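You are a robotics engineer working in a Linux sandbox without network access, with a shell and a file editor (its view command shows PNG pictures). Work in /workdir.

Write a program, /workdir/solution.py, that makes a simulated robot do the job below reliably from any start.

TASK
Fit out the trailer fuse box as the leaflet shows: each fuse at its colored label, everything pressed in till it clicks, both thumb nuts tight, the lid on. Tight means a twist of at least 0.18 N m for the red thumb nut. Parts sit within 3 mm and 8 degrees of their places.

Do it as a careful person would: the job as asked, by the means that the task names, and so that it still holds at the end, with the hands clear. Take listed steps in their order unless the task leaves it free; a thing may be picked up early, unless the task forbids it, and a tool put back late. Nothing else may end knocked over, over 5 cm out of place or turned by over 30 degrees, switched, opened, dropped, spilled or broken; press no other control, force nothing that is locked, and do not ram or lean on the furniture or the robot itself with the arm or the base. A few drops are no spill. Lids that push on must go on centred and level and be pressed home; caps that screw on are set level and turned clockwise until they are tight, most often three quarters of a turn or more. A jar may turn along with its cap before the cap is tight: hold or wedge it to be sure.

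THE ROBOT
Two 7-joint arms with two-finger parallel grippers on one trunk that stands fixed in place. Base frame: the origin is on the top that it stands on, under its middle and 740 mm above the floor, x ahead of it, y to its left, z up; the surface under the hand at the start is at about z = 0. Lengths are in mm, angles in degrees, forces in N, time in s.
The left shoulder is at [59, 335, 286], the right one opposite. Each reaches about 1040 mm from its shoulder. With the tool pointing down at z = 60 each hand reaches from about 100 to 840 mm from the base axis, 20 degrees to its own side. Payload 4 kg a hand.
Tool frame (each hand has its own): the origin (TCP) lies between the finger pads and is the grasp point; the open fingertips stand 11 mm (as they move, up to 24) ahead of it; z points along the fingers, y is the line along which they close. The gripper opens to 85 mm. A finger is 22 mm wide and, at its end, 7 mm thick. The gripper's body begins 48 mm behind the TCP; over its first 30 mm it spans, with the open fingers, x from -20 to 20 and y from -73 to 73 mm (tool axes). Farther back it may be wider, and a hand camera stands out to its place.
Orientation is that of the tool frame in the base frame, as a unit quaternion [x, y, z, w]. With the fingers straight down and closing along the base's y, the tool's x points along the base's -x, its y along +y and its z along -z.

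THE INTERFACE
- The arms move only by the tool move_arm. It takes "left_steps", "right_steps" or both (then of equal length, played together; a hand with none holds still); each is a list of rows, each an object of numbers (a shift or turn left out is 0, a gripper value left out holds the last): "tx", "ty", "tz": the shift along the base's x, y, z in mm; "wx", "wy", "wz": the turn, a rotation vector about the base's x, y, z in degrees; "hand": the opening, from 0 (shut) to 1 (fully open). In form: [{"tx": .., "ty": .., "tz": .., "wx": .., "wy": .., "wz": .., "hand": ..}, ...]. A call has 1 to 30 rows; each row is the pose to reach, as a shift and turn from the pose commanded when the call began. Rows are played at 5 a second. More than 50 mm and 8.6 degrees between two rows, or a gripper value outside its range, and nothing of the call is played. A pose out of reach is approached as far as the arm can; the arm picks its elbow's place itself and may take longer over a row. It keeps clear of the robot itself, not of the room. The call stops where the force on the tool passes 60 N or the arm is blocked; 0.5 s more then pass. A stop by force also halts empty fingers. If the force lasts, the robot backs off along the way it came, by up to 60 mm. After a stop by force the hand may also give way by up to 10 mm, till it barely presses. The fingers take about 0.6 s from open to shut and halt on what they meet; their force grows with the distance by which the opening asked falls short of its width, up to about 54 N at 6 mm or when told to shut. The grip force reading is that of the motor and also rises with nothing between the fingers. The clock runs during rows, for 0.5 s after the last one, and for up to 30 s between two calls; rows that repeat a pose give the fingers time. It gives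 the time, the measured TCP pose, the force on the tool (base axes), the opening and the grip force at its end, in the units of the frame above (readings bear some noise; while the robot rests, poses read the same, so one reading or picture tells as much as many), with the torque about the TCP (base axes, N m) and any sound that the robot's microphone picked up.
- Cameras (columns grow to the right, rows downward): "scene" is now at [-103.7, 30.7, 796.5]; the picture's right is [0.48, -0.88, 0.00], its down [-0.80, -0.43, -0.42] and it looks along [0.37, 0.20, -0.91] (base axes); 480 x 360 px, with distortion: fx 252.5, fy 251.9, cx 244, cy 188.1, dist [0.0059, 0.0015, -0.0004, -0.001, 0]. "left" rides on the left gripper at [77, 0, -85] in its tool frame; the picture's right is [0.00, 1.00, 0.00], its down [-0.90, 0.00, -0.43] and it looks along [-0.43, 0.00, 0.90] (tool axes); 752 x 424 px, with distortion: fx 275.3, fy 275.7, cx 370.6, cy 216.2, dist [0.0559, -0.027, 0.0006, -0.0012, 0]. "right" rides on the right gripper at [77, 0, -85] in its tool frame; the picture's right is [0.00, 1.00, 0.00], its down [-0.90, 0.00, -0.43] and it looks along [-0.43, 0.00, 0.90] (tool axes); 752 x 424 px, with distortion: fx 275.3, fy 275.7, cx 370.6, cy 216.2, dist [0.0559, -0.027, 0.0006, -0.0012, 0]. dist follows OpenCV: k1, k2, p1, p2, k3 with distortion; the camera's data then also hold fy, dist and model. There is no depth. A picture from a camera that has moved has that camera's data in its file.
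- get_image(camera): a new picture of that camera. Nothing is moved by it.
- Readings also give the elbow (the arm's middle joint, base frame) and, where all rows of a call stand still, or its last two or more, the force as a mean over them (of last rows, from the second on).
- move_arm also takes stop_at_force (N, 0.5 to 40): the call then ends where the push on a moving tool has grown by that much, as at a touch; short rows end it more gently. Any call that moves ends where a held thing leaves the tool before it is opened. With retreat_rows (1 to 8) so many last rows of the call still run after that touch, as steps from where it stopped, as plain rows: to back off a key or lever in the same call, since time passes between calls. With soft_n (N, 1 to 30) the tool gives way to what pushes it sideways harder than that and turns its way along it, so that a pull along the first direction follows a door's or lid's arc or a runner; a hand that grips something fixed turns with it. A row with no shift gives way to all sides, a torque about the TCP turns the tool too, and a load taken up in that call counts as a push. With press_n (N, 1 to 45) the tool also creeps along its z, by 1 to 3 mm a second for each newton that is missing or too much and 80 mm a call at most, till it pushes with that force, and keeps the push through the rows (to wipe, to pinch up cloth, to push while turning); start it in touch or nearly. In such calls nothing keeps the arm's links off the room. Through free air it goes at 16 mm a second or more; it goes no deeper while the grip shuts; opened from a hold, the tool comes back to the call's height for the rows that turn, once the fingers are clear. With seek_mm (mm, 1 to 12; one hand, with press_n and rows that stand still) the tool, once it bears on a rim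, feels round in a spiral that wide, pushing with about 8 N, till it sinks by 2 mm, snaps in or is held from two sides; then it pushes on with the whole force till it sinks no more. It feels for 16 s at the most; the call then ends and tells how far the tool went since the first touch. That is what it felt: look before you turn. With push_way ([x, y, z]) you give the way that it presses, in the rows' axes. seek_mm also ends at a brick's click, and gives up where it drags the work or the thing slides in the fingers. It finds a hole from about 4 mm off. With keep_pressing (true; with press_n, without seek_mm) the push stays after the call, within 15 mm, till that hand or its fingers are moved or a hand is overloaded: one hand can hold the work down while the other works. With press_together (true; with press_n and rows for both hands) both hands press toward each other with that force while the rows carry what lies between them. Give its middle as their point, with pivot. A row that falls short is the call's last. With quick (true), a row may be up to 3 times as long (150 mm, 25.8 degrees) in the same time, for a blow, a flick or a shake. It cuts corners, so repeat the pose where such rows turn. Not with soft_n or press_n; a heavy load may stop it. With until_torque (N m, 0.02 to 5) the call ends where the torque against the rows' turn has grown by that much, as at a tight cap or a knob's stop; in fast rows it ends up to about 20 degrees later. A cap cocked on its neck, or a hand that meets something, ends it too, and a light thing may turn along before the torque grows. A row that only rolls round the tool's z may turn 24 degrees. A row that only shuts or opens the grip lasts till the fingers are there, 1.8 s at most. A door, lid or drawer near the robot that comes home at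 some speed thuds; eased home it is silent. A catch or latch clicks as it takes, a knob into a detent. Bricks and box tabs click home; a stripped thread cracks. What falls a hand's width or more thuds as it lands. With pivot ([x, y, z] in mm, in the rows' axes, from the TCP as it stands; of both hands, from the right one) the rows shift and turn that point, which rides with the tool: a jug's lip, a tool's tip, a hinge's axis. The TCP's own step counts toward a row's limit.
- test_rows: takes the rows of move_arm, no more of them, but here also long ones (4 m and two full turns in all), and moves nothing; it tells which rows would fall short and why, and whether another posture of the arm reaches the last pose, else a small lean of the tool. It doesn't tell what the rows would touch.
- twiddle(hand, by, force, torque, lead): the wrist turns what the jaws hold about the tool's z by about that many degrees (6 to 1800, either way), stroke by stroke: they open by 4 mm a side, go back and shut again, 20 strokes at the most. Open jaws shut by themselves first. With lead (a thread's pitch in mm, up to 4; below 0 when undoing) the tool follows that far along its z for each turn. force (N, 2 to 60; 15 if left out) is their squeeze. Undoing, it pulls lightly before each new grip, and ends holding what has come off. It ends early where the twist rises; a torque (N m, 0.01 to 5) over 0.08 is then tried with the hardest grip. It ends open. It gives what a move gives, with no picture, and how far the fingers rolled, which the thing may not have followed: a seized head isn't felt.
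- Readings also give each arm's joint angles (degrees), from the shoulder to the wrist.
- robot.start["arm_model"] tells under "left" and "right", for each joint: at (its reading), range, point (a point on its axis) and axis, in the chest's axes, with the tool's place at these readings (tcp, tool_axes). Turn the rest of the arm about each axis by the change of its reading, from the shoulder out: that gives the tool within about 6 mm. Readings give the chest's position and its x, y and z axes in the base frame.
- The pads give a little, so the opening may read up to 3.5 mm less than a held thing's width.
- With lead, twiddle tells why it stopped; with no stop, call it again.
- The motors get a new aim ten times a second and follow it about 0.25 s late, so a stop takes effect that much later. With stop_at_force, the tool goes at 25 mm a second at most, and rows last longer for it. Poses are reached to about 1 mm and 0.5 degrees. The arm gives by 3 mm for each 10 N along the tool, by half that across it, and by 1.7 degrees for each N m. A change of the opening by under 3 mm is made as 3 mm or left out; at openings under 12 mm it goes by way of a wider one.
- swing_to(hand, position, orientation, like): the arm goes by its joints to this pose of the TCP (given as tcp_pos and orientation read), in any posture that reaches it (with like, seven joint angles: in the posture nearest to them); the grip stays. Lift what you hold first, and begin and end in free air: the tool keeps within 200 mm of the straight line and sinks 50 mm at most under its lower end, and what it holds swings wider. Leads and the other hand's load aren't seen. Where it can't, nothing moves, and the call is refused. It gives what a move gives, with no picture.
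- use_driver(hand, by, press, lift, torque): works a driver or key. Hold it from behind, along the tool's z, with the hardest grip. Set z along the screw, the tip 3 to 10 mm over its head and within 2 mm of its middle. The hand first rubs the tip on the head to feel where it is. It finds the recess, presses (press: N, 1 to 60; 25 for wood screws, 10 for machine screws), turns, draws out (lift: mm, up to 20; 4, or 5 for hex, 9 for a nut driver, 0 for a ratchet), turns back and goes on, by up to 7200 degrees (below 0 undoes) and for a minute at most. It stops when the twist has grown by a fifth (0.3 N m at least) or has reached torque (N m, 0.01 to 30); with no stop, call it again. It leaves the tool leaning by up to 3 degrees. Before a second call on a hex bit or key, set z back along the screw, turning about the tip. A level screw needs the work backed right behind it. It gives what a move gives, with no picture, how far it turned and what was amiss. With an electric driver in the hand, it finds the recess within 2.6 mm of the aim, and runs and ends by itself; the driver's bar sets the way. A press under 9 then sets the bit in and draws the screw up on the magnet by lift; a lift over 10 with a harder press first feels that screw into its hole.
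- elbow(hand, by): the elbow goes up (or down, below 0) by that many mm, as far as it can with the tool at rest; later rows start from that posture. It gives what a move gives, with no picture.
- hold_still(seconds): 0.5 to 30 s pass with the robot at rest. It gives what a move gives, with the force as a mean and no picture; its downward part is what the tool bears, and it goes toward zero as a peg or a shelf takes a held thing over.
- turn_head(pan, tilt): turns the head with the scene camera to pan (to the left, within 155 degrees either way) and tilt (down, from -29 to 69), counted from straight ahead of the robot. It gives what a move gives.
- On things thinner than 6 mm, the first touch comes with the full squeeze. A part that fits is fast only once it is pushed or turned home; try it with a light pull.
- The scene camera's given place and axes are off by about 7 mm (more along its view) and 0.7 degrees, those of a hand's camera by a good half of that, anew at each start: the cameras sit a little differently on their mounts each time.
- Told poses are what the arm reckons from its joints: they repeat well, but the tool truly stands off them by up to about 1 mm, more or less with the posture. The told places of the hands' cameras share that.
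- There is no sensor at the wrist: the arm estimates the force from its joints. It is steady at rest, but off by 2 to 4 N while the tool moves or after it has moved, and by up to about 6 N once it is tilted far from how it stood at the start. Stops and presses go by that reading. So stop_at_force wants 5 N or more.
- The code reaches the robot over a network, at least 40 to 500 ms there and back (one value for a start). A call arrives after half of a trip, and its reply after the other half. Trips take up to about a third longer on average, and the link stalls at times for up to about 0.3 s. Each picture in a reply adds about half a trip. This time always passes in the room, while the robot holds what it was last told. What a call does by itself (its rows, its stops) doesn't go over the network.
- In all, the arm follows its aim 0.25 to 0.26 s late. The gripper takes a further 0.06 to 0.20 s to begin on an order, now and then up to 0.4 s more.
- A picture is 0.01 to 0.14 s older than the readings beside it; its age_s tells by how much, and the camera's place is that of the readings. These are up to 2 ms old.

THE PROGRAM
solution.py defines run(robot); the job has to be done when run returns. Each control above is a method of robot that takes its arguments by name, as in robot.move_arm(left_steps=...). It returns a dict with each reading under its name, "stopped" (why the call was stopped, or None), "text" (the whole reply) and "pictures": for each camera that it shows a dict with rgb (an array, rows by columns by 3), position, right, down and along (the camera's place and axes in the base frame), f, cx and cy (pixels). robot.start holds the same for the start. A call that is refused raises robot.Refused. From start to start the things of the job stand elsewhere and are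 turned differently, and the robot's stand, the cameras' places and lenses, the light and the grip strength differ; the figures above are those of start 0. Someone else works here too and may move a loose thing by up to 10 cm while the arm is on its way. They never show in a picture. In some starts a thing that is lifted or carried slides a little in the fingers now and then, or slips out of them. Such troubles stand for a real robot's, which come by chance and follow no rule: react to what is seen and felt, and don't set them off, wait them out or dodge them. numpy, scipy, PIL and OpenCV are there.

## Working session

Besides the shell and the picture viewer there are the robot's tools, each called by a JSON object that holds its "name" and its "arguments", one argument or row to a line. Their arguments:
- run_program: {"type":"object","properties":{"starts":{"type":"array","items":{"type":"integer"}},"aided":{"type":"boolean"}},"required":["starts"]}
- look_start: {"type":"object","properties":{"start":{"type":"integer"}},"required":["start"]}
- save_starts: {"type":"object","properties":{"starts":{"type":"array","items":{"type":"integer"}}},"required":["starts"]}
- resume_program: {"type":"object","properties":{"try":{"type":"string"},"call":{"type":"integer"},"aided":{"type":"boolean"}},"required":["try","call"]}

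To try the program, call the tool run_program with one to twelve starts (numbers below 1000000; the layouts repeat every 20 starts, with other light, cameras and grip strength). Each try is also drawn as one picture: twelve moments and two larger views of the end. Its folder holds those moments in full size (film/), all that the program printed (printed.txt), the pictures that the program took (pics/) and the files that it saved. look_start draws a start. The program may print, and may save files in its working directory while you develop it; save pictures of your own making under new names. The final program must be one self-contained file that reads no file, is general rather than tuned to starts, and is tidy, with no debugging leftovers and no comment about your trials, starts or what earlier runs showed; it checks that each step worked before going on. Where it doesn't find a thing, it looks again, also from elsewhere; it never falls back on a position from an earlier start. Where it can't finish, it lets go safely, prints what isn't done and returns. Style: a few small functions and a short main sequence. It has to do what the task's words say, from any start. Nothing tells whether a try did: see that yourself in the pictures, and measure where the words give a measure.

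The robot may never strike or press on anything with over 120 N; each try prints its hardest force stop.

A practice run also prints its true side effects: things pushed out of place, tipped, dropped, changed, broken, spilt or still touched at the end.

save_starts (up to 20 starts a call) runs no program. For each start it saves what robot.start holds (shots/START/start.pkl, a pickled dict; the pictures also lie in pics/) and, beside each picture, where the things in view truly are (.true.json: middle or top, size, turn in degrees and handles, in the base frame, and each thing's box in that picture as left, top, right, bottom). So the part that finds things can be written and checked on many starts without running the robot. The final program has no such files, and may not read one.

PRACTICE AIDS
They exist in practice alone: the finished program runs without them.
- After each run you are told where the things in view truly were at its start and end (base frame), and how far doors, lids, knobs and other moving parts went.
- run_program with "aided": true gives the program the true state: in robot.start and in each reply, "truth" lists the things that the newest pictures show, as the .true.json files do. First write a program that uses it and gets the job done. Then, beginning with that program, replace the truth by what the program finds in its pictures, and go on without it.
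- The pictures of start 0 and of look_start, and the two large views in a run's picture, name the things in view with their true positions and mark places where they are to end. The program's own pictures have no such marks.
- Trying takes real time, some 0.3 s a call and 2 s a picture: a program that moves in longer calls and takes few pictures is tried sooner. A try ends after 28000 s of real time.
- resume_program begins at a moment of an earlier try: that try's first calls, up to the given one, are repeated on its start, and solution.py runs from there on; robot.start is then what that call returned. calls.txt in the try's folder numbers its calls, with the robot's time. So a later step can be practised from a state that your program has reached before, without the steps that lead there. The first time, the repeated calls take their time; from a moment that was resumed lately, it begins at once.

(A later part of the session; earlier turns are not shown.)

```bash
cd /workdir; ls; wc -l src/*; cat src/f_handle.py src/g_job.py
```

```text
base.py
build.sh
cfg.py
core.py
dbg.py
dev
ev
exp1.py
exp2.py
explore.py
lg
old
pics
rec.py
runs
shots
solution.py
src
start0
tmp
  179 src/a_geom.py
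  294 src/b_see.py
  155 src/c_arm.py
  140 src/d_bench.py
  181 src/e_find.py
  312 src/f_handle.py
  192 src/g_job.py
 1453 total


# ---------------------------------------------------------------- picking up, handing over, setting down

SLID = .05


@dataclass(eq=False)
class Grip:
    """A pose of the tool in a part's frame. It serves to "fit" the part, to "hand over", to "push" it home or only to "shift" it."""
    use: str
    pose: np.ndarray
    width: float
    cost: float = 0


def make_grips(use, closing, approach, tips, width, cost=0):
    """The two grips, half a turn apart, that put the middle of the fingertips at a point."""
    pose = shift(*np.subtract(tips, finger_tips(width) * np.array(approach)))
    pose[:3, :3] = np.transpose([np.cross(closing, approach), closing, approach])
    return [Grip(use, pose @ turn(z=roll), width, cost) for roll in (0, 180)]


@lru_cache(None)
def grips(kind):
    """The grips that serve to fit a part or to hand it over."""
    shape, axes, found = SHAPES[kind], np.eye(3), []
    axis, tips, width = {"relay": (1, 13, 28), "flasher": (1, 16, 28), "breaker": (0, 13, 9), "main fuse": (0, 2, 22), "nut": (0, 6, 26.2),
                         "lid": (0, 61, 14)}.get(kind, (0, 8.5, 9))
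    for tilt in (0, 15, -15, 28, -28):
        found += make_grips("fit", axes[axis], -turn(*axes[axis] * tilt)[:3, 2], (0, 0, tips + abs(tilt) / 7), width, abs(tilt) / 5)
    if kind == "nut":
        return [replace(found[0], pose=turn(z=roll) @ found[0].pose) for roll in range(0, 360, 45)]
    for axis, sign, depth in product(*([(1,), (1, -1), (3.5, 2)] if kind in FUSES else [(0, 1), (1, -1), (7, 2)] if kind in ("relay", "flasher") else [()])):
        approach = sign * axes[1 - axis]
        tips = shape.middle * axes[axis] + depth * approach + (0, 0, 0 if kind == "relay" and axis else 2.5)
        found += make_grips("hand over", axes[axis], approach, tips, 2 * shape.half[axis], 3 + 2 * (depth < 3))
    return found


@lru_cache(None)
def shifting_grips(kind):
    """Grips from all sides, also shallow ones and off the middle, that get a part out of an awkward place."""
    shape, found = SHAPES[kind], []
    for axis, angle, depth, aside in product(range(3), range(0, 360, 15), (7, 3.5, 1, -1.5), (0, 9, -9)):
        closing = np.eye(3)[axis]
        approach = turn(*closing * angle)[:3, :3] @ np.roll(closing, 1)
        across = np.cross(closing, approach)
        tips = (0, 0, shape.top / 2) + depth * approach + aside * across
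        points = shape.edges[:, :3] - tips
        span = points[(points @ approach < 0) & (abs(points @ across) < 11.5), axis]
        if span.size and np.ptp(span) < 50:
            found += make_grips("shift", closing, approach, tips + closing * (span.min() + span.max()) / 2, np.ptp(span), abs(aside) / 4 - depth / 2 + (axis == 2))
    return found


@lru_cache(None)
def pushing_grips(kind):
    """Ways to set the fingertips on the top of a part; on a breaker they keep beside its button."""
    top = (0, 0, SHAPES[kind].top - 3 * (kind == "breaker"))
    return make_grips("push", (0, 1, 0), (0, 0, -1), top, 14) + make_grips("push", (1, 0, 0), (0, 0, -1), top, 0, 1) * (kind != "breaker")


def pick_options(bench, part, choice, least):
    """The ways to take a part with a choice of grips and a least clearance: cost, arm, grip and opening, the best first."""
    options = []
    for arm, grip in product(bench.arms, choice):
        pose = part.pose @ grip.pose
        if pose[2, 2] > -.6:
            continue
        cost = grip.cost + strain(arm.side, pose) + 6 * (1 + pose[2, 2]) + norm(arm.pose[:2, 3] - pose[:2, 3]) / 800 + 3 * part.tried.count(grip)
        if cost < np.inf and bench.room(arm, pose, grip.width, [part]) > least and bench.room(arm, pose @ shift(z=-HOVER), grip.width + 16, [part]) > 4:
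            for slack in (16, 11, 7):
                room = min(bench.room(arm, shift(z=4) @ pose, grip.width + slack, [part]), 4)
                if min(room - .3, bench.room(arm, pose, grip.width + slack, [part])) > least:
                    options.append((cost + 1.5 * (4 - room) + (16 - slack) ** 2 / 19, arm, grip, grip.width + slack))
    return sorted(options, key=itemgetter(0))


def seat_options(bench, arm, grip, seats):
    """The seats (in the box's frame) that an arm can serve with a grip, each with its cost, the best first."""
    poses = [(arm.box @ seat @ grip.pose, seat) for seat in seats]
    options = [(strain(arm.side, pose) + strain(arm.side, shift(z=40) @ pose), seat) for pose, seat in poses
               if bench.room(arm, shift(z=3) @ pose, grip.width + 6, bench.loose()) > (-2 if arm.held else 0)]
    return sorted((option for option in options if option[0] < np.inf), key=itemgetter(0))


def meeting_options(bench, giver, kind, grip, seats):
    """The ways to hand a part over: cost, the giver's tool pose and the taker's grip, the best first."""
    taker, options = bench.other(giver), []
    toward = np.sign(SHOULDER[taker.side][1])
    for other in [other for other in grips(kind) if other.use == "fit" and not other.cost]:
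        relative = inv(grip.pose) @ other.pose
        balls = [hand_balls(round(other.width + slack)) for slack in (0, HANDOVER_SLACK)]
        seat_costs = [cost for cost, _ in seat_options(bench, taker, other, seats)]
        if not seat_costs or min(hand_shape(round(grip.width)).gap(some, inv(relative)) for some in balls) < .5:
            continue
        for x, y, z, yaw in product((290, 350, 410), (0, 70, -70), (150, 210), (0, 20, -20)):
            for roll in (90, -90):
                pose = flat(x, y, yaw, z) @ turn(x=45 * toward) @ DOWN @ turn(z=roll)
                if (pose @ relative)[2, 2] < 0:
                    cost = strain(giver.side, pose) + strain(taker.side, pose @ relative) + strain(taker.side, pose @ relative @ shift(z=-HOVER))
                    options.append((cost + seat_costs[0] + z / 100 + abs(yaw) / 40 + abs(y) / 200, pose, other))
    for cost, pose, other in sorted(options, key=itemgetter(0)):
        taking = pose @ inv(grip.pose) @ other.pose
        if cost < np.inf and min(bench.gap(arm_balls(arm.side, at, 40), floor=66) for arm, at in ((giver, pose), (taker, taking))) > 14:
            yield cost, pose, other


def plan_pick(bench, part, seats):
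    """The best way to take a part straight toward its seat, or None."""
    for _, arm, grip, opening in pick_options(bench, part, grips(part.kind), .2):
        if part.tried.count(grip) < 2 and (seat_options(bench, arm, grip, seats) if grip.use == "fit" else any(meeting_options(bench, arm, part.kind, grip, seats))):
            return arm, grip, opening


def plan_shift(bench, part):
    """The best way to take a part only to lay it down elsewhere, if need be with the fingers brushing something; or None."""
    for least in (.2, -2):
        for _, arm, grip, opening in pick_options(bench, part, grips("lid") if part.kind == "lid" else shifting_grips(part.kind), least):
            return arm, grip, opening


def close_look(bench, arm):
    """A picture in which the hands hide only what is really behind them."""
    view = arm.look()
    view.blockers = [each.hand(each is not arm) for each in bench.arms if norm(each.pose[:3, 3] - arm.pose[:3, 3]) < 250]
    return view


def confirm(bench, arm, part):
    """Checks with one picture that a part is where it is thought to be; returns its exact pose."""
    shape = BODIES.get(part.shape, part.shape) if part.pose[2, 2] > .95 else part.shape
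    score, pose = climb(shape, [close_look(bench, arm)], part.pose, (1, 1, 0, 0, 0, 1.5), (2, 1, 1, 1), 60)
    if score < STILL_THERE / (2 if part.kind == "lid" else 1) or norm(apply(pose, shape.middle) - apply(part.pose, shape.middle)) > 4 + shape.top / 30:
        raise Trouble("it isn't where it should be")
    return part.pose if part.kind == "lid" else pose


def shut(arm, grip):
    """Shuts the fingers and returns the grip that they got: one that is somewhat off its width serves only to shift the part."""
    arm.go(opening=0, rest=2)
    misfit = abs(arm.width - grip.width)
    if not still_holds(arm) or misfit > 4.5 and grip.use != "shift":
        raise Trouble("the fingers didn't get hold of it")
    return grip if misfit < 1.7 else replace(grip, use="shift")


def let_go(arm, back=HOVER, slack=9):
    arm.held = None
    arm.go(opening=arm.width + slack, rest=2)
    arm.go(arm.pose @ shift(z=-back))


def grasp(arm, part, grip, opening):
    """Goes in on a part from close over it and takes hold of it."""
    goal = part.pose @ grip.pose
    arm.go(goal @ shift(z=-HOVER), opening=opening, rest=1)
    if arm.move(goal, stop_at_force=12, rest=1) and norm(difference(goal, arm.pose)[0]) > 3:
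        raise Trouble("the fingers met something on their way")
    grip = shut(arm, grip)
    actual = inv(part.pose) @ arm.measured()
    actual = actual @ shift(y=(inv(actual) @ grip.pose)[1, 3])
    actual[:3, :3] = grip.pose[:3, :3]
    arm.held, arm.grip = part, replace(grip, pose=actual)


def pick(bench, arm, part, grip, opening):
    part.tried += (grip,)
    park(bench, bench.other(arm))
    travel(bench, arm, part.pose @ grip.pose @ shift(z=-HOVER), max(opening, 40))
    part.measured = False
    part.pose = confirm(bench, arm, part)
    grasp(arm, part, grip, opening)
    bench.parts.remove(part)
    bench.blanks[part.kind].append(part.middle)
    arm.go(shift(z=HOVER) @ arm.pose, step=25)


def still_holds(arm):
    return arm.width > 5


def check_hold(arm, views):
    """Looks whether the held part has slid between the pads, and if so, notes where it sits now."""
    if not still_holds(arm):
        raise Trouble("it slipped out of the fingers")
    tool, shape = arm.measured(), arm.held.shape
    expected, axes = arm.carried, np.kron(np.eye(2), tool[:3, :3].T)
    settled = climb(shape, views, expected, np.diag((.4, .4, .4, 0, 0, 0)) @ axes, (1, 1), 40)[0]
    starts = [displaced(expected, (0, 0, -drop)) for drop in (0, 5)]
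    score, pose = max((climb(shape, views, start, np.diag((2, .4, 2, 0, 5, 0)) @ axes, (3, 2, 2, 1, 1, 1)) for start in starts), key=itemgetter(0))
    if score > settled + SLID and norm(shape.balls(pose) - shape.balls(expected), axis=1).max() > 3.5:
        arm.grip = replace(arm.grip, pose=inv(pose) @ tool)
    return settled, score, inv(expected) @ pose


def check_roll(arm):
    """Notes how far the round flasher has rolled between the pads, by the lower edge of its base against the dark socket."""
    view, rolls = arm.look(), [flat(x, 0, roll) for x, roll in product(np.arange(-6, 6.1, .5), range(-35, 36))]
    front = 14 * np.sign((inv(arm.carried) @ view.pose)[0, 3])
    edge, brightness = view.project(np.linspace((front, -13, 0), (front, 13, 0), 14), arm.carried @ rolls), view.layer(.7)[..., 0]
    contrast = (sample(brightness, edge + (0, 1)) - sample(brightness, edge - (0, 1))).mean(1)
    arm.grip = replace(arm.grip, pose=turn(z=-heading_of(rolls[contrast.argmax()])) @ arm.grip.pose)


def hand_over(bench, giver, meeting, grip):
    """Lets the other hand take the part by its top."""
    taker, part = bench.other(giver), giver.held
    travel(bench, giver, meeting)
    travel(bench, taker, meeting @ inv(giver.grip.pose) @ grip.pose @ shift(z=-HOVER), 50)
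    check_hold(giver, [close_look(bench, arm) for arm in bench.arms])
    goal = giver.carried @ grip.pose
    taker.go(goal @ shift(z=-30), opening=grip.width + HANDOVER_SLACK, rest=1)
    taker.go(goal, stop_at_force=12, rest=1)
    taker.held, taker.grip = part, shut(taker, grip)
    let_go(giver, slack=24)
    park(bench, giver)


def resting_poses(kind):
    """Poses, each with its cost, in which a part may be left on the table."""
    shape = SHAPES[kind]
    rests = [turn(y=90), turn(y=-90)] if kind in FUSES else [turn(x=90), turn(x=-90), turn(y=90)] if kind in ("relay", "flasher") else []
    return [(cost, turn(z=yaw) @ rest @ shift(*-shape.middle)) for cost, rest in [(0, rest) for rest in rests] + [(9, turn())] for yaw in range(0, 360, 30)]


def free_spots(bench, radius):
    """Places on the table with room all round them, the roomiest and handiest for both arms first."""
    rated = [(bench.gap(np.array([(*spot, 10, radius)]), floor=-200), spot) for spot in product(range(130, 520, 30), range(-300, 700, 30))]
    return [spot for gap, spot in sorted(rated, key=lambda one: norm(np.subtract(one[1], (300, 0))) - 8 * one[0]) if gap > 0]


def lowest(balls):
    return (balls[:, 2] - balls[:, 3]).min()


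def laying_option(bench, arm, spot):
    """The best tool pose that lays the held part on a spot, as nearly at rest as the grip allows, and the part as it will lie; or None."""
    part, options = arm.held, []
    for (cost, rest), lean in product(resting_poses(part.kind), (0, 20, -20, 40, -40)):
        pose = shift(*spot, 15) @ displaced(rest, (0, 0, 0), lean * (rest @ arm.grip.pose)[:3, 1]) @ arm.grip.pose
        if pose[2, 2] < -.55 and posture(arm.side, pose) is not None:
            pose = shift(z=1 - lowest(np.r_[part.shape.balls(pose @ inv(arm.grip.pose)), arm_balls(arm.side, pose, arm.width)])) @ pose
            options.append((cost + strain(arm.side, pose) + abs(lean) / 8 + 3 * (1 + pose[2, 2]), pose, rest))
    for cost, pose, rest in sorted(options, key=itemgetter(0))[:12]:
        if cost < np.inf and bench.room(arm, shift(z=5) @ pose, arm.width + 14) > 4 and route(bench, arm, shift(z=HOVER) @ pose):
            return pose, Part(part.kind, shift(*spot, -lowest(part.shape.balls(rest))) @ rest)


def set_down(bench, arm, seats):
    """Lays the held part on the table, if possible where it can be taken toward its seat."""
    spots = free_spots(bench, norm(arm.held.shape.half[:2]) + (10 if arm.held.kind == "lid" else 30))
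    chosen = None
    for option in islice(filter(None, (laying_option(bench, arm, spot) for spot in spots[:120:4])), 10):
        chosen = chosen or option
        if not seats or plan_pick(bench, option[1], seats):
            chosen = option
            break
    if not chosen:
        raise Trouble("there is no room to lay it down")
    travel(bench, arm, shift(z=HOVER) @ chosen[0])
    arm.move(chosen[0], stop_at_force=10)
    bench.parts.insert(0, chosen[1])
    let_go(arm, slack=14)


def take(bench, kind, seats):
    """Picks up a part of a kind, or else the neighbour that is in the way."""
    part = find(bench, kind)
    plan = plan_pick(bench, part, seats) or plan_shift(bench, part)
    if not plan:
        part = min(bench.loose(), key=lambda other: (other is part, norm(other.middle - part.middle)))
        if not part.measured:
            return examine(bench, part)
        plan = plan_shift(bench, part)
    if not plan:
        raise Trouble("no hand gets at it")
    pick(bench, plan[0], part, *plan[1:])


def fetch(bench, kind, seats):
    """Gets a part of a kind into a hand that can fit it; returns that arm."""
    for _ in range(10):
        arm = next((arm for arm in bench.arms if arm.held), None)
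        use = arm and arm.held.kind == kind and arm.grip.use
        meeting = use == "hand over" and next(meeting_options(bench, arm, kind, arm.grip, seats), None)
        if not arm:
            take(bench, kind, seats)
        elif use == "fit" and seat_options(bench, arm, arm.grip, seats):
            return arm
        elif meeting:
            hand_over(bench, arm, *meeting[1:])
        else:
            set_down(bench, arm, use and seats)
    raise Trouble("it doesn't come to lie well")


def recover(bench):
    """After a trouble: backs the hands off and looks for what they have lost. A part that gives trouble twice gets a new grip."""
    for arm in sorted(bench.arms, key=lambda arm: arm.held is not None):
        arm.relax()
        if arm.held:
            arm.move(opening=0, rest=2)
        if arm.held and still_holds(arm) and not arm.move(shift(z=max(1, LOWEST_WAY - arm.pose[2, 3])) @ arm.pose, stop_at_force=40):
            arm.held.troubles += 1
            arm.grip = replace(arm.grip, use=arm.grip.use if arm.held.troubles % 2 else "shift")
        elif arm.held or arm.pose[2, 3] < 320:
            lost, spot = arm.held, arm.pose[:3, 3] * (1, 1, 0)
            let_go(arm)
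            if lost:
                take_stock(bench, look_round(bench, spot, 230), lost.kind, spot)


# ---------------------------------------------------------------- the job

TRIES = 8
LIGHT_PUSH, FEELING_PUSH, FIRM_PUSH = 8, 22, 52
EMPTY = -6
SEARCH = [(0, 0), (-1.4, 0), (1.4, 0), (0, -2), (0, 2), (-2.8, 0), (2.8, 0)]
RING = np.array([(0, 0), (0, -1.1), (0, 1.1), (-1, -.6), (-1, .6), (1, -.6), (1, .6)])


def bring(bench, kind, seats):
    """Fetches a part and holds it closely over its seat; returns the arm and the seat."""
    arm = fetch(bench, kind, seats)
    seat = arm.box @ seat_options(bench, arm, arm.grip, seats)[0][1]
    park(bench, bench.other(arm))
    travel(bench, arm, shift(z=60 if kind == "lid" else 35) @ seat @ arm.grip.pose)
    if not still_holds(arm):
        raise Trouble("it slipped out of the fingers")
    if kind == "flasher":
        check_roll(arm)
    arm.move(shift(z=15) @ seat @ arm.grip.pose, stop_at_force=12, rest=1)
    arm.clicked = False
    return arm, seat


def height_over(arm, seat):
    return arm.carried[2, 3] - seat[2, 3]


def press(arm, seat, force):
    """Pushes down in small steps until the part clicks or meets the force; high over its seat, less is enough to tell that it is caught.

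    Under load the arm also tilts and gives way sideways, so each step steers the tool back to its aim. The aim follows what guides the part."""
    idle, aim = arm.reading("force"), seat @ arm.grip.pose
    for _ in range(60):
        push, height = arm.reading("force") - idle, height_over(arm, seat)
        if arm.clicked or height < EMPTY or push[2] > (force if height < 10 else min(force, FEELING_PUSH)):
            break
        aim = displaced(aim, .1 * (push - push.clip(-3, 3)))
        move, rotation = difference(arm.measured(), aim)
        if arm.move(displaced(arm.pose, (*(move + .15 * push)[:2], -1.5), .7 * rotation), rest=1):
            break
    arm.relax()


def tap(arm, start, seat, offset, force):
    """Unless it has clicked, lifts the held part and presses it down at an offset from its seat; returns how high it ends up."""
    aim = seat @ shift(*offset)
    if not arm.clicked:
        if height_over(arm, seat) < 8 and arm.move(shift(z=15) @ start, stop_at_force=40):
            raise Trouble("it sticks")
        arm.move(displaced(start, (aim - seat)[:3, 3]), step=8, rest=1)
        press(arm, aim, force)
    if not still_holds(arm):
        raise Trouble("it slipped out of the fingers")
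    return height_over(arm, seat)


def insert(arm, seat, force):
    """Presses the held part into the opening of its seat, feeling round for it. One that catches on the rim is tried again where it sinks deepest."""
    start = shift(z=1) @ arm.pose
    if all(tap(arm, start, seat, offset, force) > 7 for offset in SEARCH) and not arm.clicked:
        raise Trouble("it doesn't go in")
    if force == FIRM_PUSH and height_over(arm, seat) > 1.5:
        ring = (inv(seat) @ arm.carried)[:2, 3] + RING
        tap(arm, start, seat, min(ring, key=lambda offset: tap(arm, start, seat, offset, FEELING_PUSH)), force)


def reach_for(bench, part, choice):
    """Takes a hand over a part in its seat, ready for one of a choice of grips; returns the arm, the grip and the opening."""
    for _, arm, grip, opening in pick_options(bench, part, choice, -2):
        part.tried += (grip,)
        with suppress(Trouble):
            park(bench, bench.other(arm))
            travel(bench, arm, part.pose @ grip.pose @ shift(z=-HOVER), grip.width if grip.use == "push" else opening)
            return arm, grip, opening
    raise Trouble("no hand gets at it")


def push_home(bench, part):
    """Pushes on the top of a part that may have stayed in its seat; returns whether it clicked. If it sticks, it is pulled out to be taken anew."""
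    bench.parts = [other for other in bench.parts if other.fitted or norm(other.middle - part.middle) > 25]
    arm, arm.grip, _ = reach_for(bench, part, pushing_grips(part.kind))
    arm.move(shift(z=15) @ part.pose @ arm.grip.pose, stop_at_force=12, rest=1)
    arm.clicked = False
    press(arm, part.pose, FIRM_PUSH)
    if arm.clicked or height_over(arm, part.pose) < EMPTY:
        return arm.clicked
    arm, grip, opening = reach_for(bench, part, [grip for grip in grips(part.kind) if grip.use == "fit"])
    grasp(arm, replace(part, pose=shift(z=4) @ part.pose, fitted=False), replace(grip, use="shift"), opening)
    for _ in range(12):
        arm.go(shift(z=4) @ arm.pose, rest=1)
    return False


def leave(bench, arm, part):
    """Lets go of a part that is in its place."""
    bench.parts.append(part)
    with suppress(Trouble):
        let_go(arm)


def plug_in(bench, kind, place, height=35):
    """Fits a part that clicks. If an earlier try has lost or left it at its seat, it is first looked for there by touch."""
    if bench.begun and not any(arm.held for arm in bench.arms) and push_home(bench, bench.begun):
        bench.parts.append(bench.begun)
    else:
        bench.begun = None
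        arm, seat = bring(bench, kind, [flat(*place, yaw, height) for yaw in ((0,) if kind in ("relay", "flasher") else (0, 180))])
        bench.begun = Part(kind, seat, measured=True, fitted=True)
        insert(arm, seat, FIRM_PUSH)
        if not arm.clicked:
            let_go(arm)
            raise Trouble("it doesn't click")
        leave(bench, arm, bench.begun)
    bench.begun = None


def lay_main_fuse(bench):
    arm, seat = bring(bench, "main fuse", [flat(0, STUDS[0][1], yaw, 30) for yaw in (90, -90)])
    insert(arm, seat, LIGHT_PUSH)
    part = Part("main fuse", seat)
    leave(bench, arm, part)
    confirm(bench, arm, part)
    part.measured = part.fitted = True


def tighten(arm, stance):
    """Twiddles a nut down until its twist has stopped the wrist twice in a row; returns whether that came about."""
    tight = 0
    for _ in range(12):
        stopped = str(arm.note(arm.robot.twiddle(hand=arm.side, by=1800, torque=.3, lead=.25)))
        tight = tight + 1 if "twist" in stopped else 0
        arm.relax()
        if tight == 2 or "nothing" in stopped:
            return tight == 2
        arm.move(opening=40, rest=2)
        arm.move(displaced(stance, (0, 0, 0), (0, 0, heading_of(arm.pose) - heading_of(stance))), rest=1)
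    return False


def screw_on(bench, stud):
    arm, seat = bring(bench, "nut", [flat(*stud, yaw, 39.3) for yaw in range(0, 360, 45)])
    insert(arm, seat, LIGHT_PUSH)
    if height_over(arm, seat) > 1.2:
        arm.move(rest=2, press_n=LIGHT_PUSH, seek_mm=4)
        arm.relax()
    if not tighten(arm, seat @ grips("nut")[0].pose):
        raise Trouble("it didn't get tight")
    leave(bench, arm, Part("nut", shift(z=-7.3) @ seat, measured=True, fitted=True))


def steps():
    """The steps in the leaflet's order: name, function and its arguments."""
    return ([("finding the things", get_bearings)]
            + [(f"{kind} at {place}", plug_in, kind, place) for kind, place in SOCKETS + HOLDERS]
            + [("main fuse", lay_main_fuse)]
            + [(f"thumb nut at {stud}", screw_on, stud) for stud in STUDS]
            + [("lid", plug_in, "lid", (0, 0), 12)])


def attempt(bench, name, step, *arguments):
    """Tries a step several times; returns whether it was done."""
    for _ in range(TRIES):
        try:
            step(bench, *arguments)
            return True
        except Trouble as trouble:
            print(f"{name}: {trouble}")
            for _ in range(3):
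                with suppress(Trouble):
                    recover(bench)
                    break
    return False


def withdraw(bench):
    """Lays down what the hands still hold and takes them out of the way."""
    for arm in bench.arms:
        with suppress(Trouble):
            if arm.held:
                set_down(bench, arm, [])
            park(bench, arm)


def run(robot):
    bench, todo = Bench(robot), steps()
    while todo and attempt(bench, *todo[0]):
        todo.pop(0)
    withdraw(bench)
    print("Not done: " + "; ".join(step[0] for step in todo) if todo else "The fuse box is fitted out.")
```

```bash
cd /workdir; cat src/a_geom.py src/c_arm.py
```

```text
"""Fits out the trailer fuse box: relays, blade fuses, main fuse, thumb nuts and lid.

Lengths are in mm and angles in degrees; poses are 4 x 4 matrices in the base frame.
"""
from collections import Counter, defaultdict
from contextlib import suppress
from dataclasses import dataclass, replace
from functools import lru_cache
from itertools import islice, product
from operator import itemgetter

import cv2
import numpy as np
from numpy.linalg import inv, norm
from scipy.optimize import least_squares
from scipy.spatial.transform import Rotation


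class Trouble(Exception):
    """A step did not work out."""


# ---------------------------------------------------------------- geometry

def shift(x=0., y=0., z=0.):
    pose = np.eye(4)
    pose[:3, 3] = x, y, z
    return pose


def turn(x=0., y=0., z=0.):
    pose = np.eye(4)
    pose[:3, :3] = cv2.Rodrigues(np.radians([x, y, z], dtype=float))[0]
    return pose


def apply(pose, points):
    return np.asarray(points) @ pose[:3, :3].T + pose[:3, 3]


def flat(x, y, yaw, z=0.):
    return shift(x, y, z) @ turn(z=yaw)


def heading_of(pose):
    return np.degrees(np.arctan2(pose[1, 0], pose[0, 0]))


def difference(start, end):
    """The shift and the rotation vector, in base axes, that lead from one pose to another."""
    return end[:3, 3] - start[:3, 3], Rotation.from_matrix(end[:3, :3] @ start[:3, :3].T).as_rotvec(degrees=True)


def displaced(pose, move, rotation=(0, 0, 0)):
    """The pose shifted, and turned about its own origin, along the base axes."""
    return shift(*pose[:3, 3] + move) @ turn(*rotation) @ shift(*-pose[:3, 3]) @ pose


DOWN = turn(y=180)


@dataclass
class Solid:
    """An upright box or cylinder of one paint."""
    paint: str
    x: float
    y: float
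    bottom: float
    top: float
    length: float
    width: float = None

    def __post_init__(self):
        self.round = self.width is None
        if self.round:
            angles = np.radians(np.arange(0, 360, 22.5))
            outline = np.c_[np.cos(angles), np.sin(angles)] * self.length * .506
        else:
            outline = np.array([(1, 1), (-1, 1), (-1, -1), (1, -1)]) * (self.length / 2, self.width / 2)
        self.outline = outline + (self.x, self.y)
        self.middle = np.array([self.x, self.y, (self.bottom + self.top) / 2])
        self.half = np.array([self.length, self.width or self.length, self.top - self.bottom]) / 2
        sides = np.roll(outline, -1, 0) - outline
        outward = np.c_[sides[:, 1], -sides[:, 0], 0 * sides[:, 0]] / norm(sides, axis=1)[:, None]
        self.normals = np.r_[outward, [(0, 0, -1), (0, 0, 1)]]
        self.offsets = np.r_[(outward[:, :2] * self.outline).sum(1), -self.bottom, self.top]

    def hides(self, points, eye):
        depth = self.offsets - .15 - points @ self.normals.T
        rate = (eye - points) @ self.normals.T + 1e-9
        enter = np.where(rate < 0, depth / rate, 0).max(1).clip(0)
        return enter < np.where(rate > 0, depth / rate, 1).min(1)


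class Shape:
    """Solids that belong together, with sample points on their edges and faces."""

    def __init__(self, spacing, *solids):
        self.solids, edges, faces = solids, [], []

        def between(a, b, spacing):
            count = max(round(norm(np.subtract(b, a)) / spacing), 1)
            return np.linspace(a, b, 2 * count + 1)[1::2]

        for s in solids:
            paint = list(PAINTS).index(s.paint)
            for i, (a, b) in enumerate(zip(s.outline, np.roll(s.outline, -1, 0))):
                side, before = s.normals[i], s.normals[:-2][i - 1]
                lines = [([*a, s.bottom], [*b, s.bottom], s.normals[-2], False), ([*a, s.top], [*b, s.top], s.normals[-1], False),
                         ([*a, s.bottom], [*a, s.top], before, s.round)]
                for start, end, other, smooth in lines:
                    if norm(np.subtract(end, start)) > spacing / 4:
                        edges += [[*p, *side, *other, paint, smooth] for p in between(start, end, spacing)]
                if s.top - s.bottom > spacing / 2 and (i % 2 or not s.round):
                    faces += [[*p, z, *side, paint] for p in between(a, b, 2 * spacing) for z in between(s.bottom, s.top, 2 * spacing)]
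            spread = s.half[:2] * (.75 if s.round else 1)
            faces += [[s.x + x, s.y + y, z, 0, 0, up, paint] for x, y in product(*(between(-h, h, 2 * spacing) for h in spread))
                      for z, up in ((s.bottom, -1), (s.top, 1))]
        self.edges, self.faces = np.array(edges), np.array(faces)
        corners = np.array([s.middle + sign * s.half for s in solids for sign in (-1, 1)])
        self.middles, self.halves, self.rounds = (np.array([getattr(s, name) for s in solids]) for name in ("middle", "half", "round"))
        self.middle, self.half, self.top = (corners.max(0) + corners.min(0)) / 2, np.ptp(corners, axis=0) / 2, corners[:, 2].max()

    def gap(self, balls, pose):
        """The least distance, up to 30 mm, between the shape at a pose and some balls (x, y, z, radius)."""
        points, radii = (balls[:, :3] - pose[:3, 3]) @ pose[:3, :3], balls[:, 3]
        close = (abs(points - self.middle) - self.half).max(1) < radii + 30
        offsets = abs(points[close, None] - self.middles)
        beyond = offsets - self.halves
        across = np.where(self.rounds, norm(offsets[..., :2], axis=2) - self.halves[:, 0], beyond[..., :2].max(2))
        return (np.maximum(across, beyond[..., 2]) - radii[close, None]).min(initial=30)

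    def balls(self, pose):
        return np.pad(apply(pose, self.edges[::3, :3]), ((0, 0), (0, 1)))

    def visible(self, points, eye):
        return ~np.any([s.hides(points, eye) for s in self.solids], axis=0)


# ---------------------------------------------------------------- the things of the job

PAINTS = {"table": (130, 130, 130), "dark": (56, 53, 55), "white": (215, 213, 208), "metal": (150, 150, 152), "mirror": (150, 150, 152), "wood": (185, 147, 111),
          "red": (190, 80, 80), "orange": (215, 125, 60), "yellow": (179, 156, 55), "green": (71, 125, 75), "blue": (68, 96, 185),
          "teal": (73, 136, 142), "glass": (112, 128, 122)}

# A plug-in part has its origin under the middle of its body, z toward its top and its key toward -x.
BLADES = [Solid("metal", 0, y, -12, 0, 1.6, 8) for y in (-8, 8)]
PINS = [Solid("metal", x, y, -12, 0, 1, 6) for x, y in ((-8, 0), (8, 0), (0, -7.4), (0, 7.4))]
SHAPES = {colour: Shape(3, Solid(colour, 0, 0, 0, 21, 9, 29), *BLADES) for colour in ("red", "orange", "yellow", "green", "blue")}
SHAPES["breaker"] = Shape(3, Solid("mirror", 0, 0, 0, 28, 9, 29), Solid("dark", 0, 0, 28, 31, 5, 9), *BLADES)
SHAPES["relay"] = Shape(3, Solid("dark", 0, 0, 0, 27, 28, 28), Solid("white", -15.5, 0, 0, 27, 3, 4), *PINS)
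SHAPES["flasher"] = Shape(3, Solid("white", 0, 0, 0, 7, 28, 28), Solid("white", -15.25, 0, .5, 7, 2.5, 3.6), Solid("teal", 0, 0, 7, 31, 26), *PINS)
SHAPES["main fuse"] = Shape(3, Solid("white", 0, 0, 1.2, 13, 22, 28), Solid("mirror", 0, 0, 0, 1.2, 18, 83))
SHAPES["nut"] = Shape(3, Solid("red", 0, 0, 0, 19, 25.5), Solid("dark", 0, 0, 19, 19.1, 8))
SHAPES["lid"] = Shape(5, Solid("glass", 0, 0, 0, 58, 156, 223), Solid("dark", 0, 0, 58, 76, 12, 59))
BODIES = {shape: Shape(3, *shape.solids[:-2]) for shape in SHAPES.values() if shape.solids[-1] is BLADES[-1]}
RESTS = dict.fromkeys(SHAPES, [turn(y=tilt) for tilt in (0, 45, 90, 130)] + [turn(x=45), turn(x=90)])
RESTS["nut"] = RESTS["main fuse"] = [turn(), turn(y=90)]
RESTS["relay"] = RESTS["flasher"] = [turn(y=tilt) @ turn(z=roll) for tilt, roll in ((0, 0), (180, 0), (90, 0), (90, 90), (90, 270), (90, 167), (90, 193), (98, 180))]

# The box has x toward its relay sockets; rows are listed from its left (+y) to its right.
SOCKETS = list(zip(("relay", "flasher", "relay", "relay"), [(47, y) for y in (78, 26, -26, -78)]))
HOLDERS = list(zip(("green", "yellow", "breaker", "orange", "blue", "red", "orange", "yellow", "green", "breaker"),
                   product((-6, -47), (80, 40, 0, -40, -80))))
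STUDS = [(31, -150), (-31, -150)]
BOX = Shape(4.5, Solid("mirror", 0, -30, 0, 4, 170, 308), Solid("dark", 0, 0, 4, 12, 156, 224), Solid("dark", 0, 0, 12, 22, 148, 216),
            *[Solid(kind if kind in PAINTS else "white", x - 18.1, y, 22, 22.3, 12.3, 30.35) for kind, (x, y) in HOLDERS],
            *[Solid("dark", x, y, 22, 40, 16, 36) for _, (x, y) in HOLDERS], *[Solid("dark", x, y, 22, 40, 35, 35) for _, (x, y) in SOCKETS],
            *[Solid("red", x, y, 4, 30, 21) for x, y in STUDS], *[Solid("metal", x, y, 30, 41, 6) for x, y in STUDS])
FUSES = [kind for kind, shape in SHAPES.items() if shape in BODIES]
RACK_PLACES = [(FUSES, x, y) for x, y in product((-25, 20), range(-92, 93, 46))] + [(["main fuse"], -78, 60), (["nut"], -78, -30), (["nut"], -78, -90)]
RACK = Shape(10, Solid("wood", 0, 0, 0, 10, 220, 240), Solid("wood", -23, 0, 10, 22, 174, 240), Solid("wood", 98, 0, 10, 22, 24, 240),
             *[Solid("dark", x, 0, 22, 22.1, 2.5, 240) for x in (-25, 20)])
LEAFLET = Shape(15, Solid("white", 149, 0, -2, 0, 298, 421))
LEAFLET_LEAN = turn(y=-62)
LEAFLET_AND_STAND = Shape(500, Solid("white", 150, 0, -180, 0, 304, 425))
CABLE = Shape(500, Solid("red", 31, -125, 4, 14, 8, 34))
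TRUNK = Shape(500, Solid("dark", 0, 0, 0, 70, 92), Solid("dark", -5, 0, 70, 115, 135, 64), Solid("dark", -20, 0, 115, 350, 70, 50),
              Solid("dark", -55, 0, 350, 850, 90, 50), *[Solid("white", 60, y, 0, 340, 105) for y in (-330, 330)])


# ---------------------------------------------------------------- arms

SHOULDER = {"left": np.array([60., 330, 286]), "right": np.array([60., -330, 286])}
JOINT_SIGNS = {"left": np.array([-1, 1, 1, 1, 1, 1, 1]), "right": np.array([1, 1, -1, 1, -1, 1, -1])}
UPPER_ARM, FOREARM, HAND_LENGTH = 421, 314, 310
FULL_OPENING, LOWEST_WAY, HOVER, HANDOVER_SLACK = 85, 110, 50, 16


def posture(side, pose):
    """The joint angles that reach a tool pose with the elbow straight up, or None."""
    wrist = pose[:3, 3] - HAND_LENGTH * pose[:3, 2] - SHOULDER[side]
    span = norm(wrist)
    if not 250 < span < 722:
        return None
    heading = np.degrees(np.arctan2(wrist[1], wrist[0]))
    bend = np.degrees(np.arccos((span ** 2 - UPPER_ARM ** 2 - FOREARM ** 2) / (2 * UPPER_ARM * FOREARM)))
    lean = np.degrees(np.arccos(wrist[2] / span) - np.arccos((UPPER_ARM ** 2 + span ** 2 - FOREARM ** 2) / (2 * UPPER_ARM * span)))
    m = (turn(z=heading) @ turn(y=lean + bend)).T @ pose @ turn(z=180)
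    swivel, pitch, roll = np.degrees([np.arctan2(m[1, 2], m[0, 2]), np.arccos(np.clip(m[2, 2], -1, 1)), np.arctan2(m[2, 1], -m[2, 0])])
    return np.array([heading, lean, 0, bend, swivel, pitch, roll]) * JOINT_SIGNS[side]


def elbow_and_tool(side, angles):
    heading, lean, twist, bend, swivel, pitch, roll = angles * JOINT_SIGNS[side]
    elbow = shift(*SHOULDER[side]) @ turn(z=heading) @ turn(y=lean) @ turn(z=twist) @ shift(z=UPPER_ARM)
    return elbow[:3, 3], elbow @ turn(y=bend) @ shift(z=FOREARM) @ turn(z=swivel) @ turn(y=pitch) @ turn(z=roll + 180) @ shift(z=HAND_LENGTH)


def strain(side, pose):
    """How awkward a tool pose is for an arm: 0 for an easy one, infinite if it is out of reach."""
    angles = posture(side, pose)
    if angles is None:
        return np.inf
    heading, _, _, bend, swivel, pitch, roll = abs(angles)
    load = np.array([(heading - 70) / 45, (bend - 130) / 15, (55 - bend) / 35, (swivel - 50) / 60, (pitch - 90) / 20, (25 - pitch) / 22, (roll - 110) / 52])
    return np.inf if load.max() > 1 else (load.clip(0) ** 2 + 3 * load.clip(0) ** 8).sum()


@lru_cache(None)
def hand_balls(opening):
    """Balls (x, y, z, radius) in the tool frame that stand for fingers, gripper body, camera and wrist."""
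    balls = [(0, 0, z, 47) for z in range(-115, -340, -25)] + [(0, y, -75, 30) for y in (-30, 0, 30)] + [(x, 0, -98, 34) for x in (50, 78)]
    for low, high in finger_boxes(opening):
        spacing = 4 if high[2] > -10 else 8
        axes = [np.linspace(a, b, int((b - a) / spacing) + 2) for a, b in zip(low, high)]
        balls += [(*p, 0 if spacing == 4 else 2) for p in product(*axes) if p[2] == high[2] or p[0] in (low[0], high[0]) and p[1] in (low[1], high[1])]
    return np.array(balls)


@lru_cache(None)
def hand_shape(opening, with_camera=True):
    boxes = finger_boxes(opening) + [((20, -34, -132), (112, 34, -86))] * with_camera
    return Shape(500, Solid("dark", 0, 0, -340, -75, 84), *[Solid("dark", (a + d) / 2, (b + e) / 2, c, f, d - a, e - b) for (a, b, c), (d, e, f) in boxes])


def arm_balls(side, pose, opening):
    balls = hand_balls(round(opening)).copy()
    balls[:, :3] = apply(pose, balls[:, :3])
    elbow = elbow_and_tool(side, posture(side, pose))[0]
    return np.r_[balls, np.linspace([*elbow, 60], [*apply(pose, (0, 0, -HAND_LENGTH)), 55], 7)]


class Arm:
    """One arm; it keeps track of the pose last asked for."""

    def __init__(self, robot, side):
        self.robot, self.side, self.reply = robot, side, robot.start
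        self.pose = self.measured()
        self.camera, self.box, self.held, self.grip, self.clicked = Camera(), None, None, None, False

    def reading(self, name):
        return np.array(self.reply[f"{self.side}_{name}"], float)

    def measured(self):
        pose = shift(*self.reading("tcp_pos"))
        pose[:3, :3] = Rotation.from_quat(self.reading("orientation")).as_matrix()
        return pose

    @property
    def width(self):
        return float(self.reading("gripper_width"))

    @property
    def carried(self):
        """The pose of the held part."""
        return self.measured() @ inv(self.grip.pose)

    def hand(self, with_camera=True):
        return hand_shape(round(self.width), with_camera), self.measured()

    def look(self):
        picture = self.robot.get_image(camera=self.side)["pictures"][self.side]
        return View(picture, self.camera, self.measured(), self.width)

    def note(self, reply):
        self.reply = reply
        self.clicked |= "snap" in str(reply.get("heard")) or "click" in str(reply.get("heard"))
        return reply["stopped"]

    def swing(self, pose, like=None):
        """Goes to a pose by the joints; returns whether the robot took the order."""
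        try:
            stopped = self.note(self.robot.swing_to(hand=self.side, position=pose[:3, 3].tolist(), like=list(posture(self.side, pose) if like is None else like),
                                                    orientation=Rotation.from_matrix(pose[:3, :3]).as_quat().tolist()))
        except self.robot.Refused:
            return False
        self.pose = self.measured() if stopped else pose
        if stopped:
            raise Trouble(stopped)
        return True

    def relax(self):
        """Aims at the pose that the tool really has, which takes off any push."""
        self.pose = self.measured()
        self.swing(self.pose, self.reading("joint angles"))

    def move(self, *waypoints, opening=None, step=48, rest=0, **options):
        """Moves through the waypoints on straight lines; returns why it was stopped, or None."""
        poses, last = [], self.pose
        for goal in waypoints:
            move, rotation = difference(last, goal)
            only_rolls = norm(move) < .01 and norm(np.cross(rotation, last[:3, 2])) < .01
            count = int(max(norm(move) / step, norm(rotation) / (22 if only_rolls else 8.4)) + .999)
            poses += [displaced(last, move * i / count, rotation * i / count) for i in range(1, count + 1)]
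            last = goal
        poses += [last] * rest
        grip = {} if opening is None else {"hand": min(opening / FULL_OPENING, 1)}
        for first in range(0, len(poses), 30):
            rows = [dict(zip(("tx", "ty", "tz", "wx", "wy", "wz"), np.r_[difference(self.pose, p)].tolist()), **grip) for p in poses[first:first + 30]]
            stopped = self.note(self.robot.move_arm(**{f"{self.side}_steps": rows}, **options))
            if stopped:
                self.relax()
                return stopped
            self.pose = poses[first:first + 30][-1]

    def go(self, *waypoints, **options):
        """A move that has to run to its end."""
        stopped = self.move(*waypoints, **options)
        if stopped:
            raise Trouble(stopped)


def finger_tips(opening):
    """How far the fingertips stand ahead of the TCP."""
    return np.interp(opening, (0, 10, 28, 42, 60, 85), (23.6, 23.5, 22.3, 20.8, 17.6, 11))


def finger_boxes(opening):
    """Lower and upper corners, in the tool frame, of boxes that hold the fingers."""
    inner, tip = opening / 2, finger_tips(opening)
    parts = [(11, 0, 7.5, tip - 38, tip), (11, 0, 13.5, tip - 44, tip - 7), (16, 0, 33, tip - 62, tip - 40), (19.5, 0, 52 - inner / 2, -75, tip - 52)]
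    return [((-x, min(ys), back), (x, max(ys), front)) for x, near, far, back, front in parts
            for ys in ((inner + near, inner + far), (-inner - near, -inner - far))]
```

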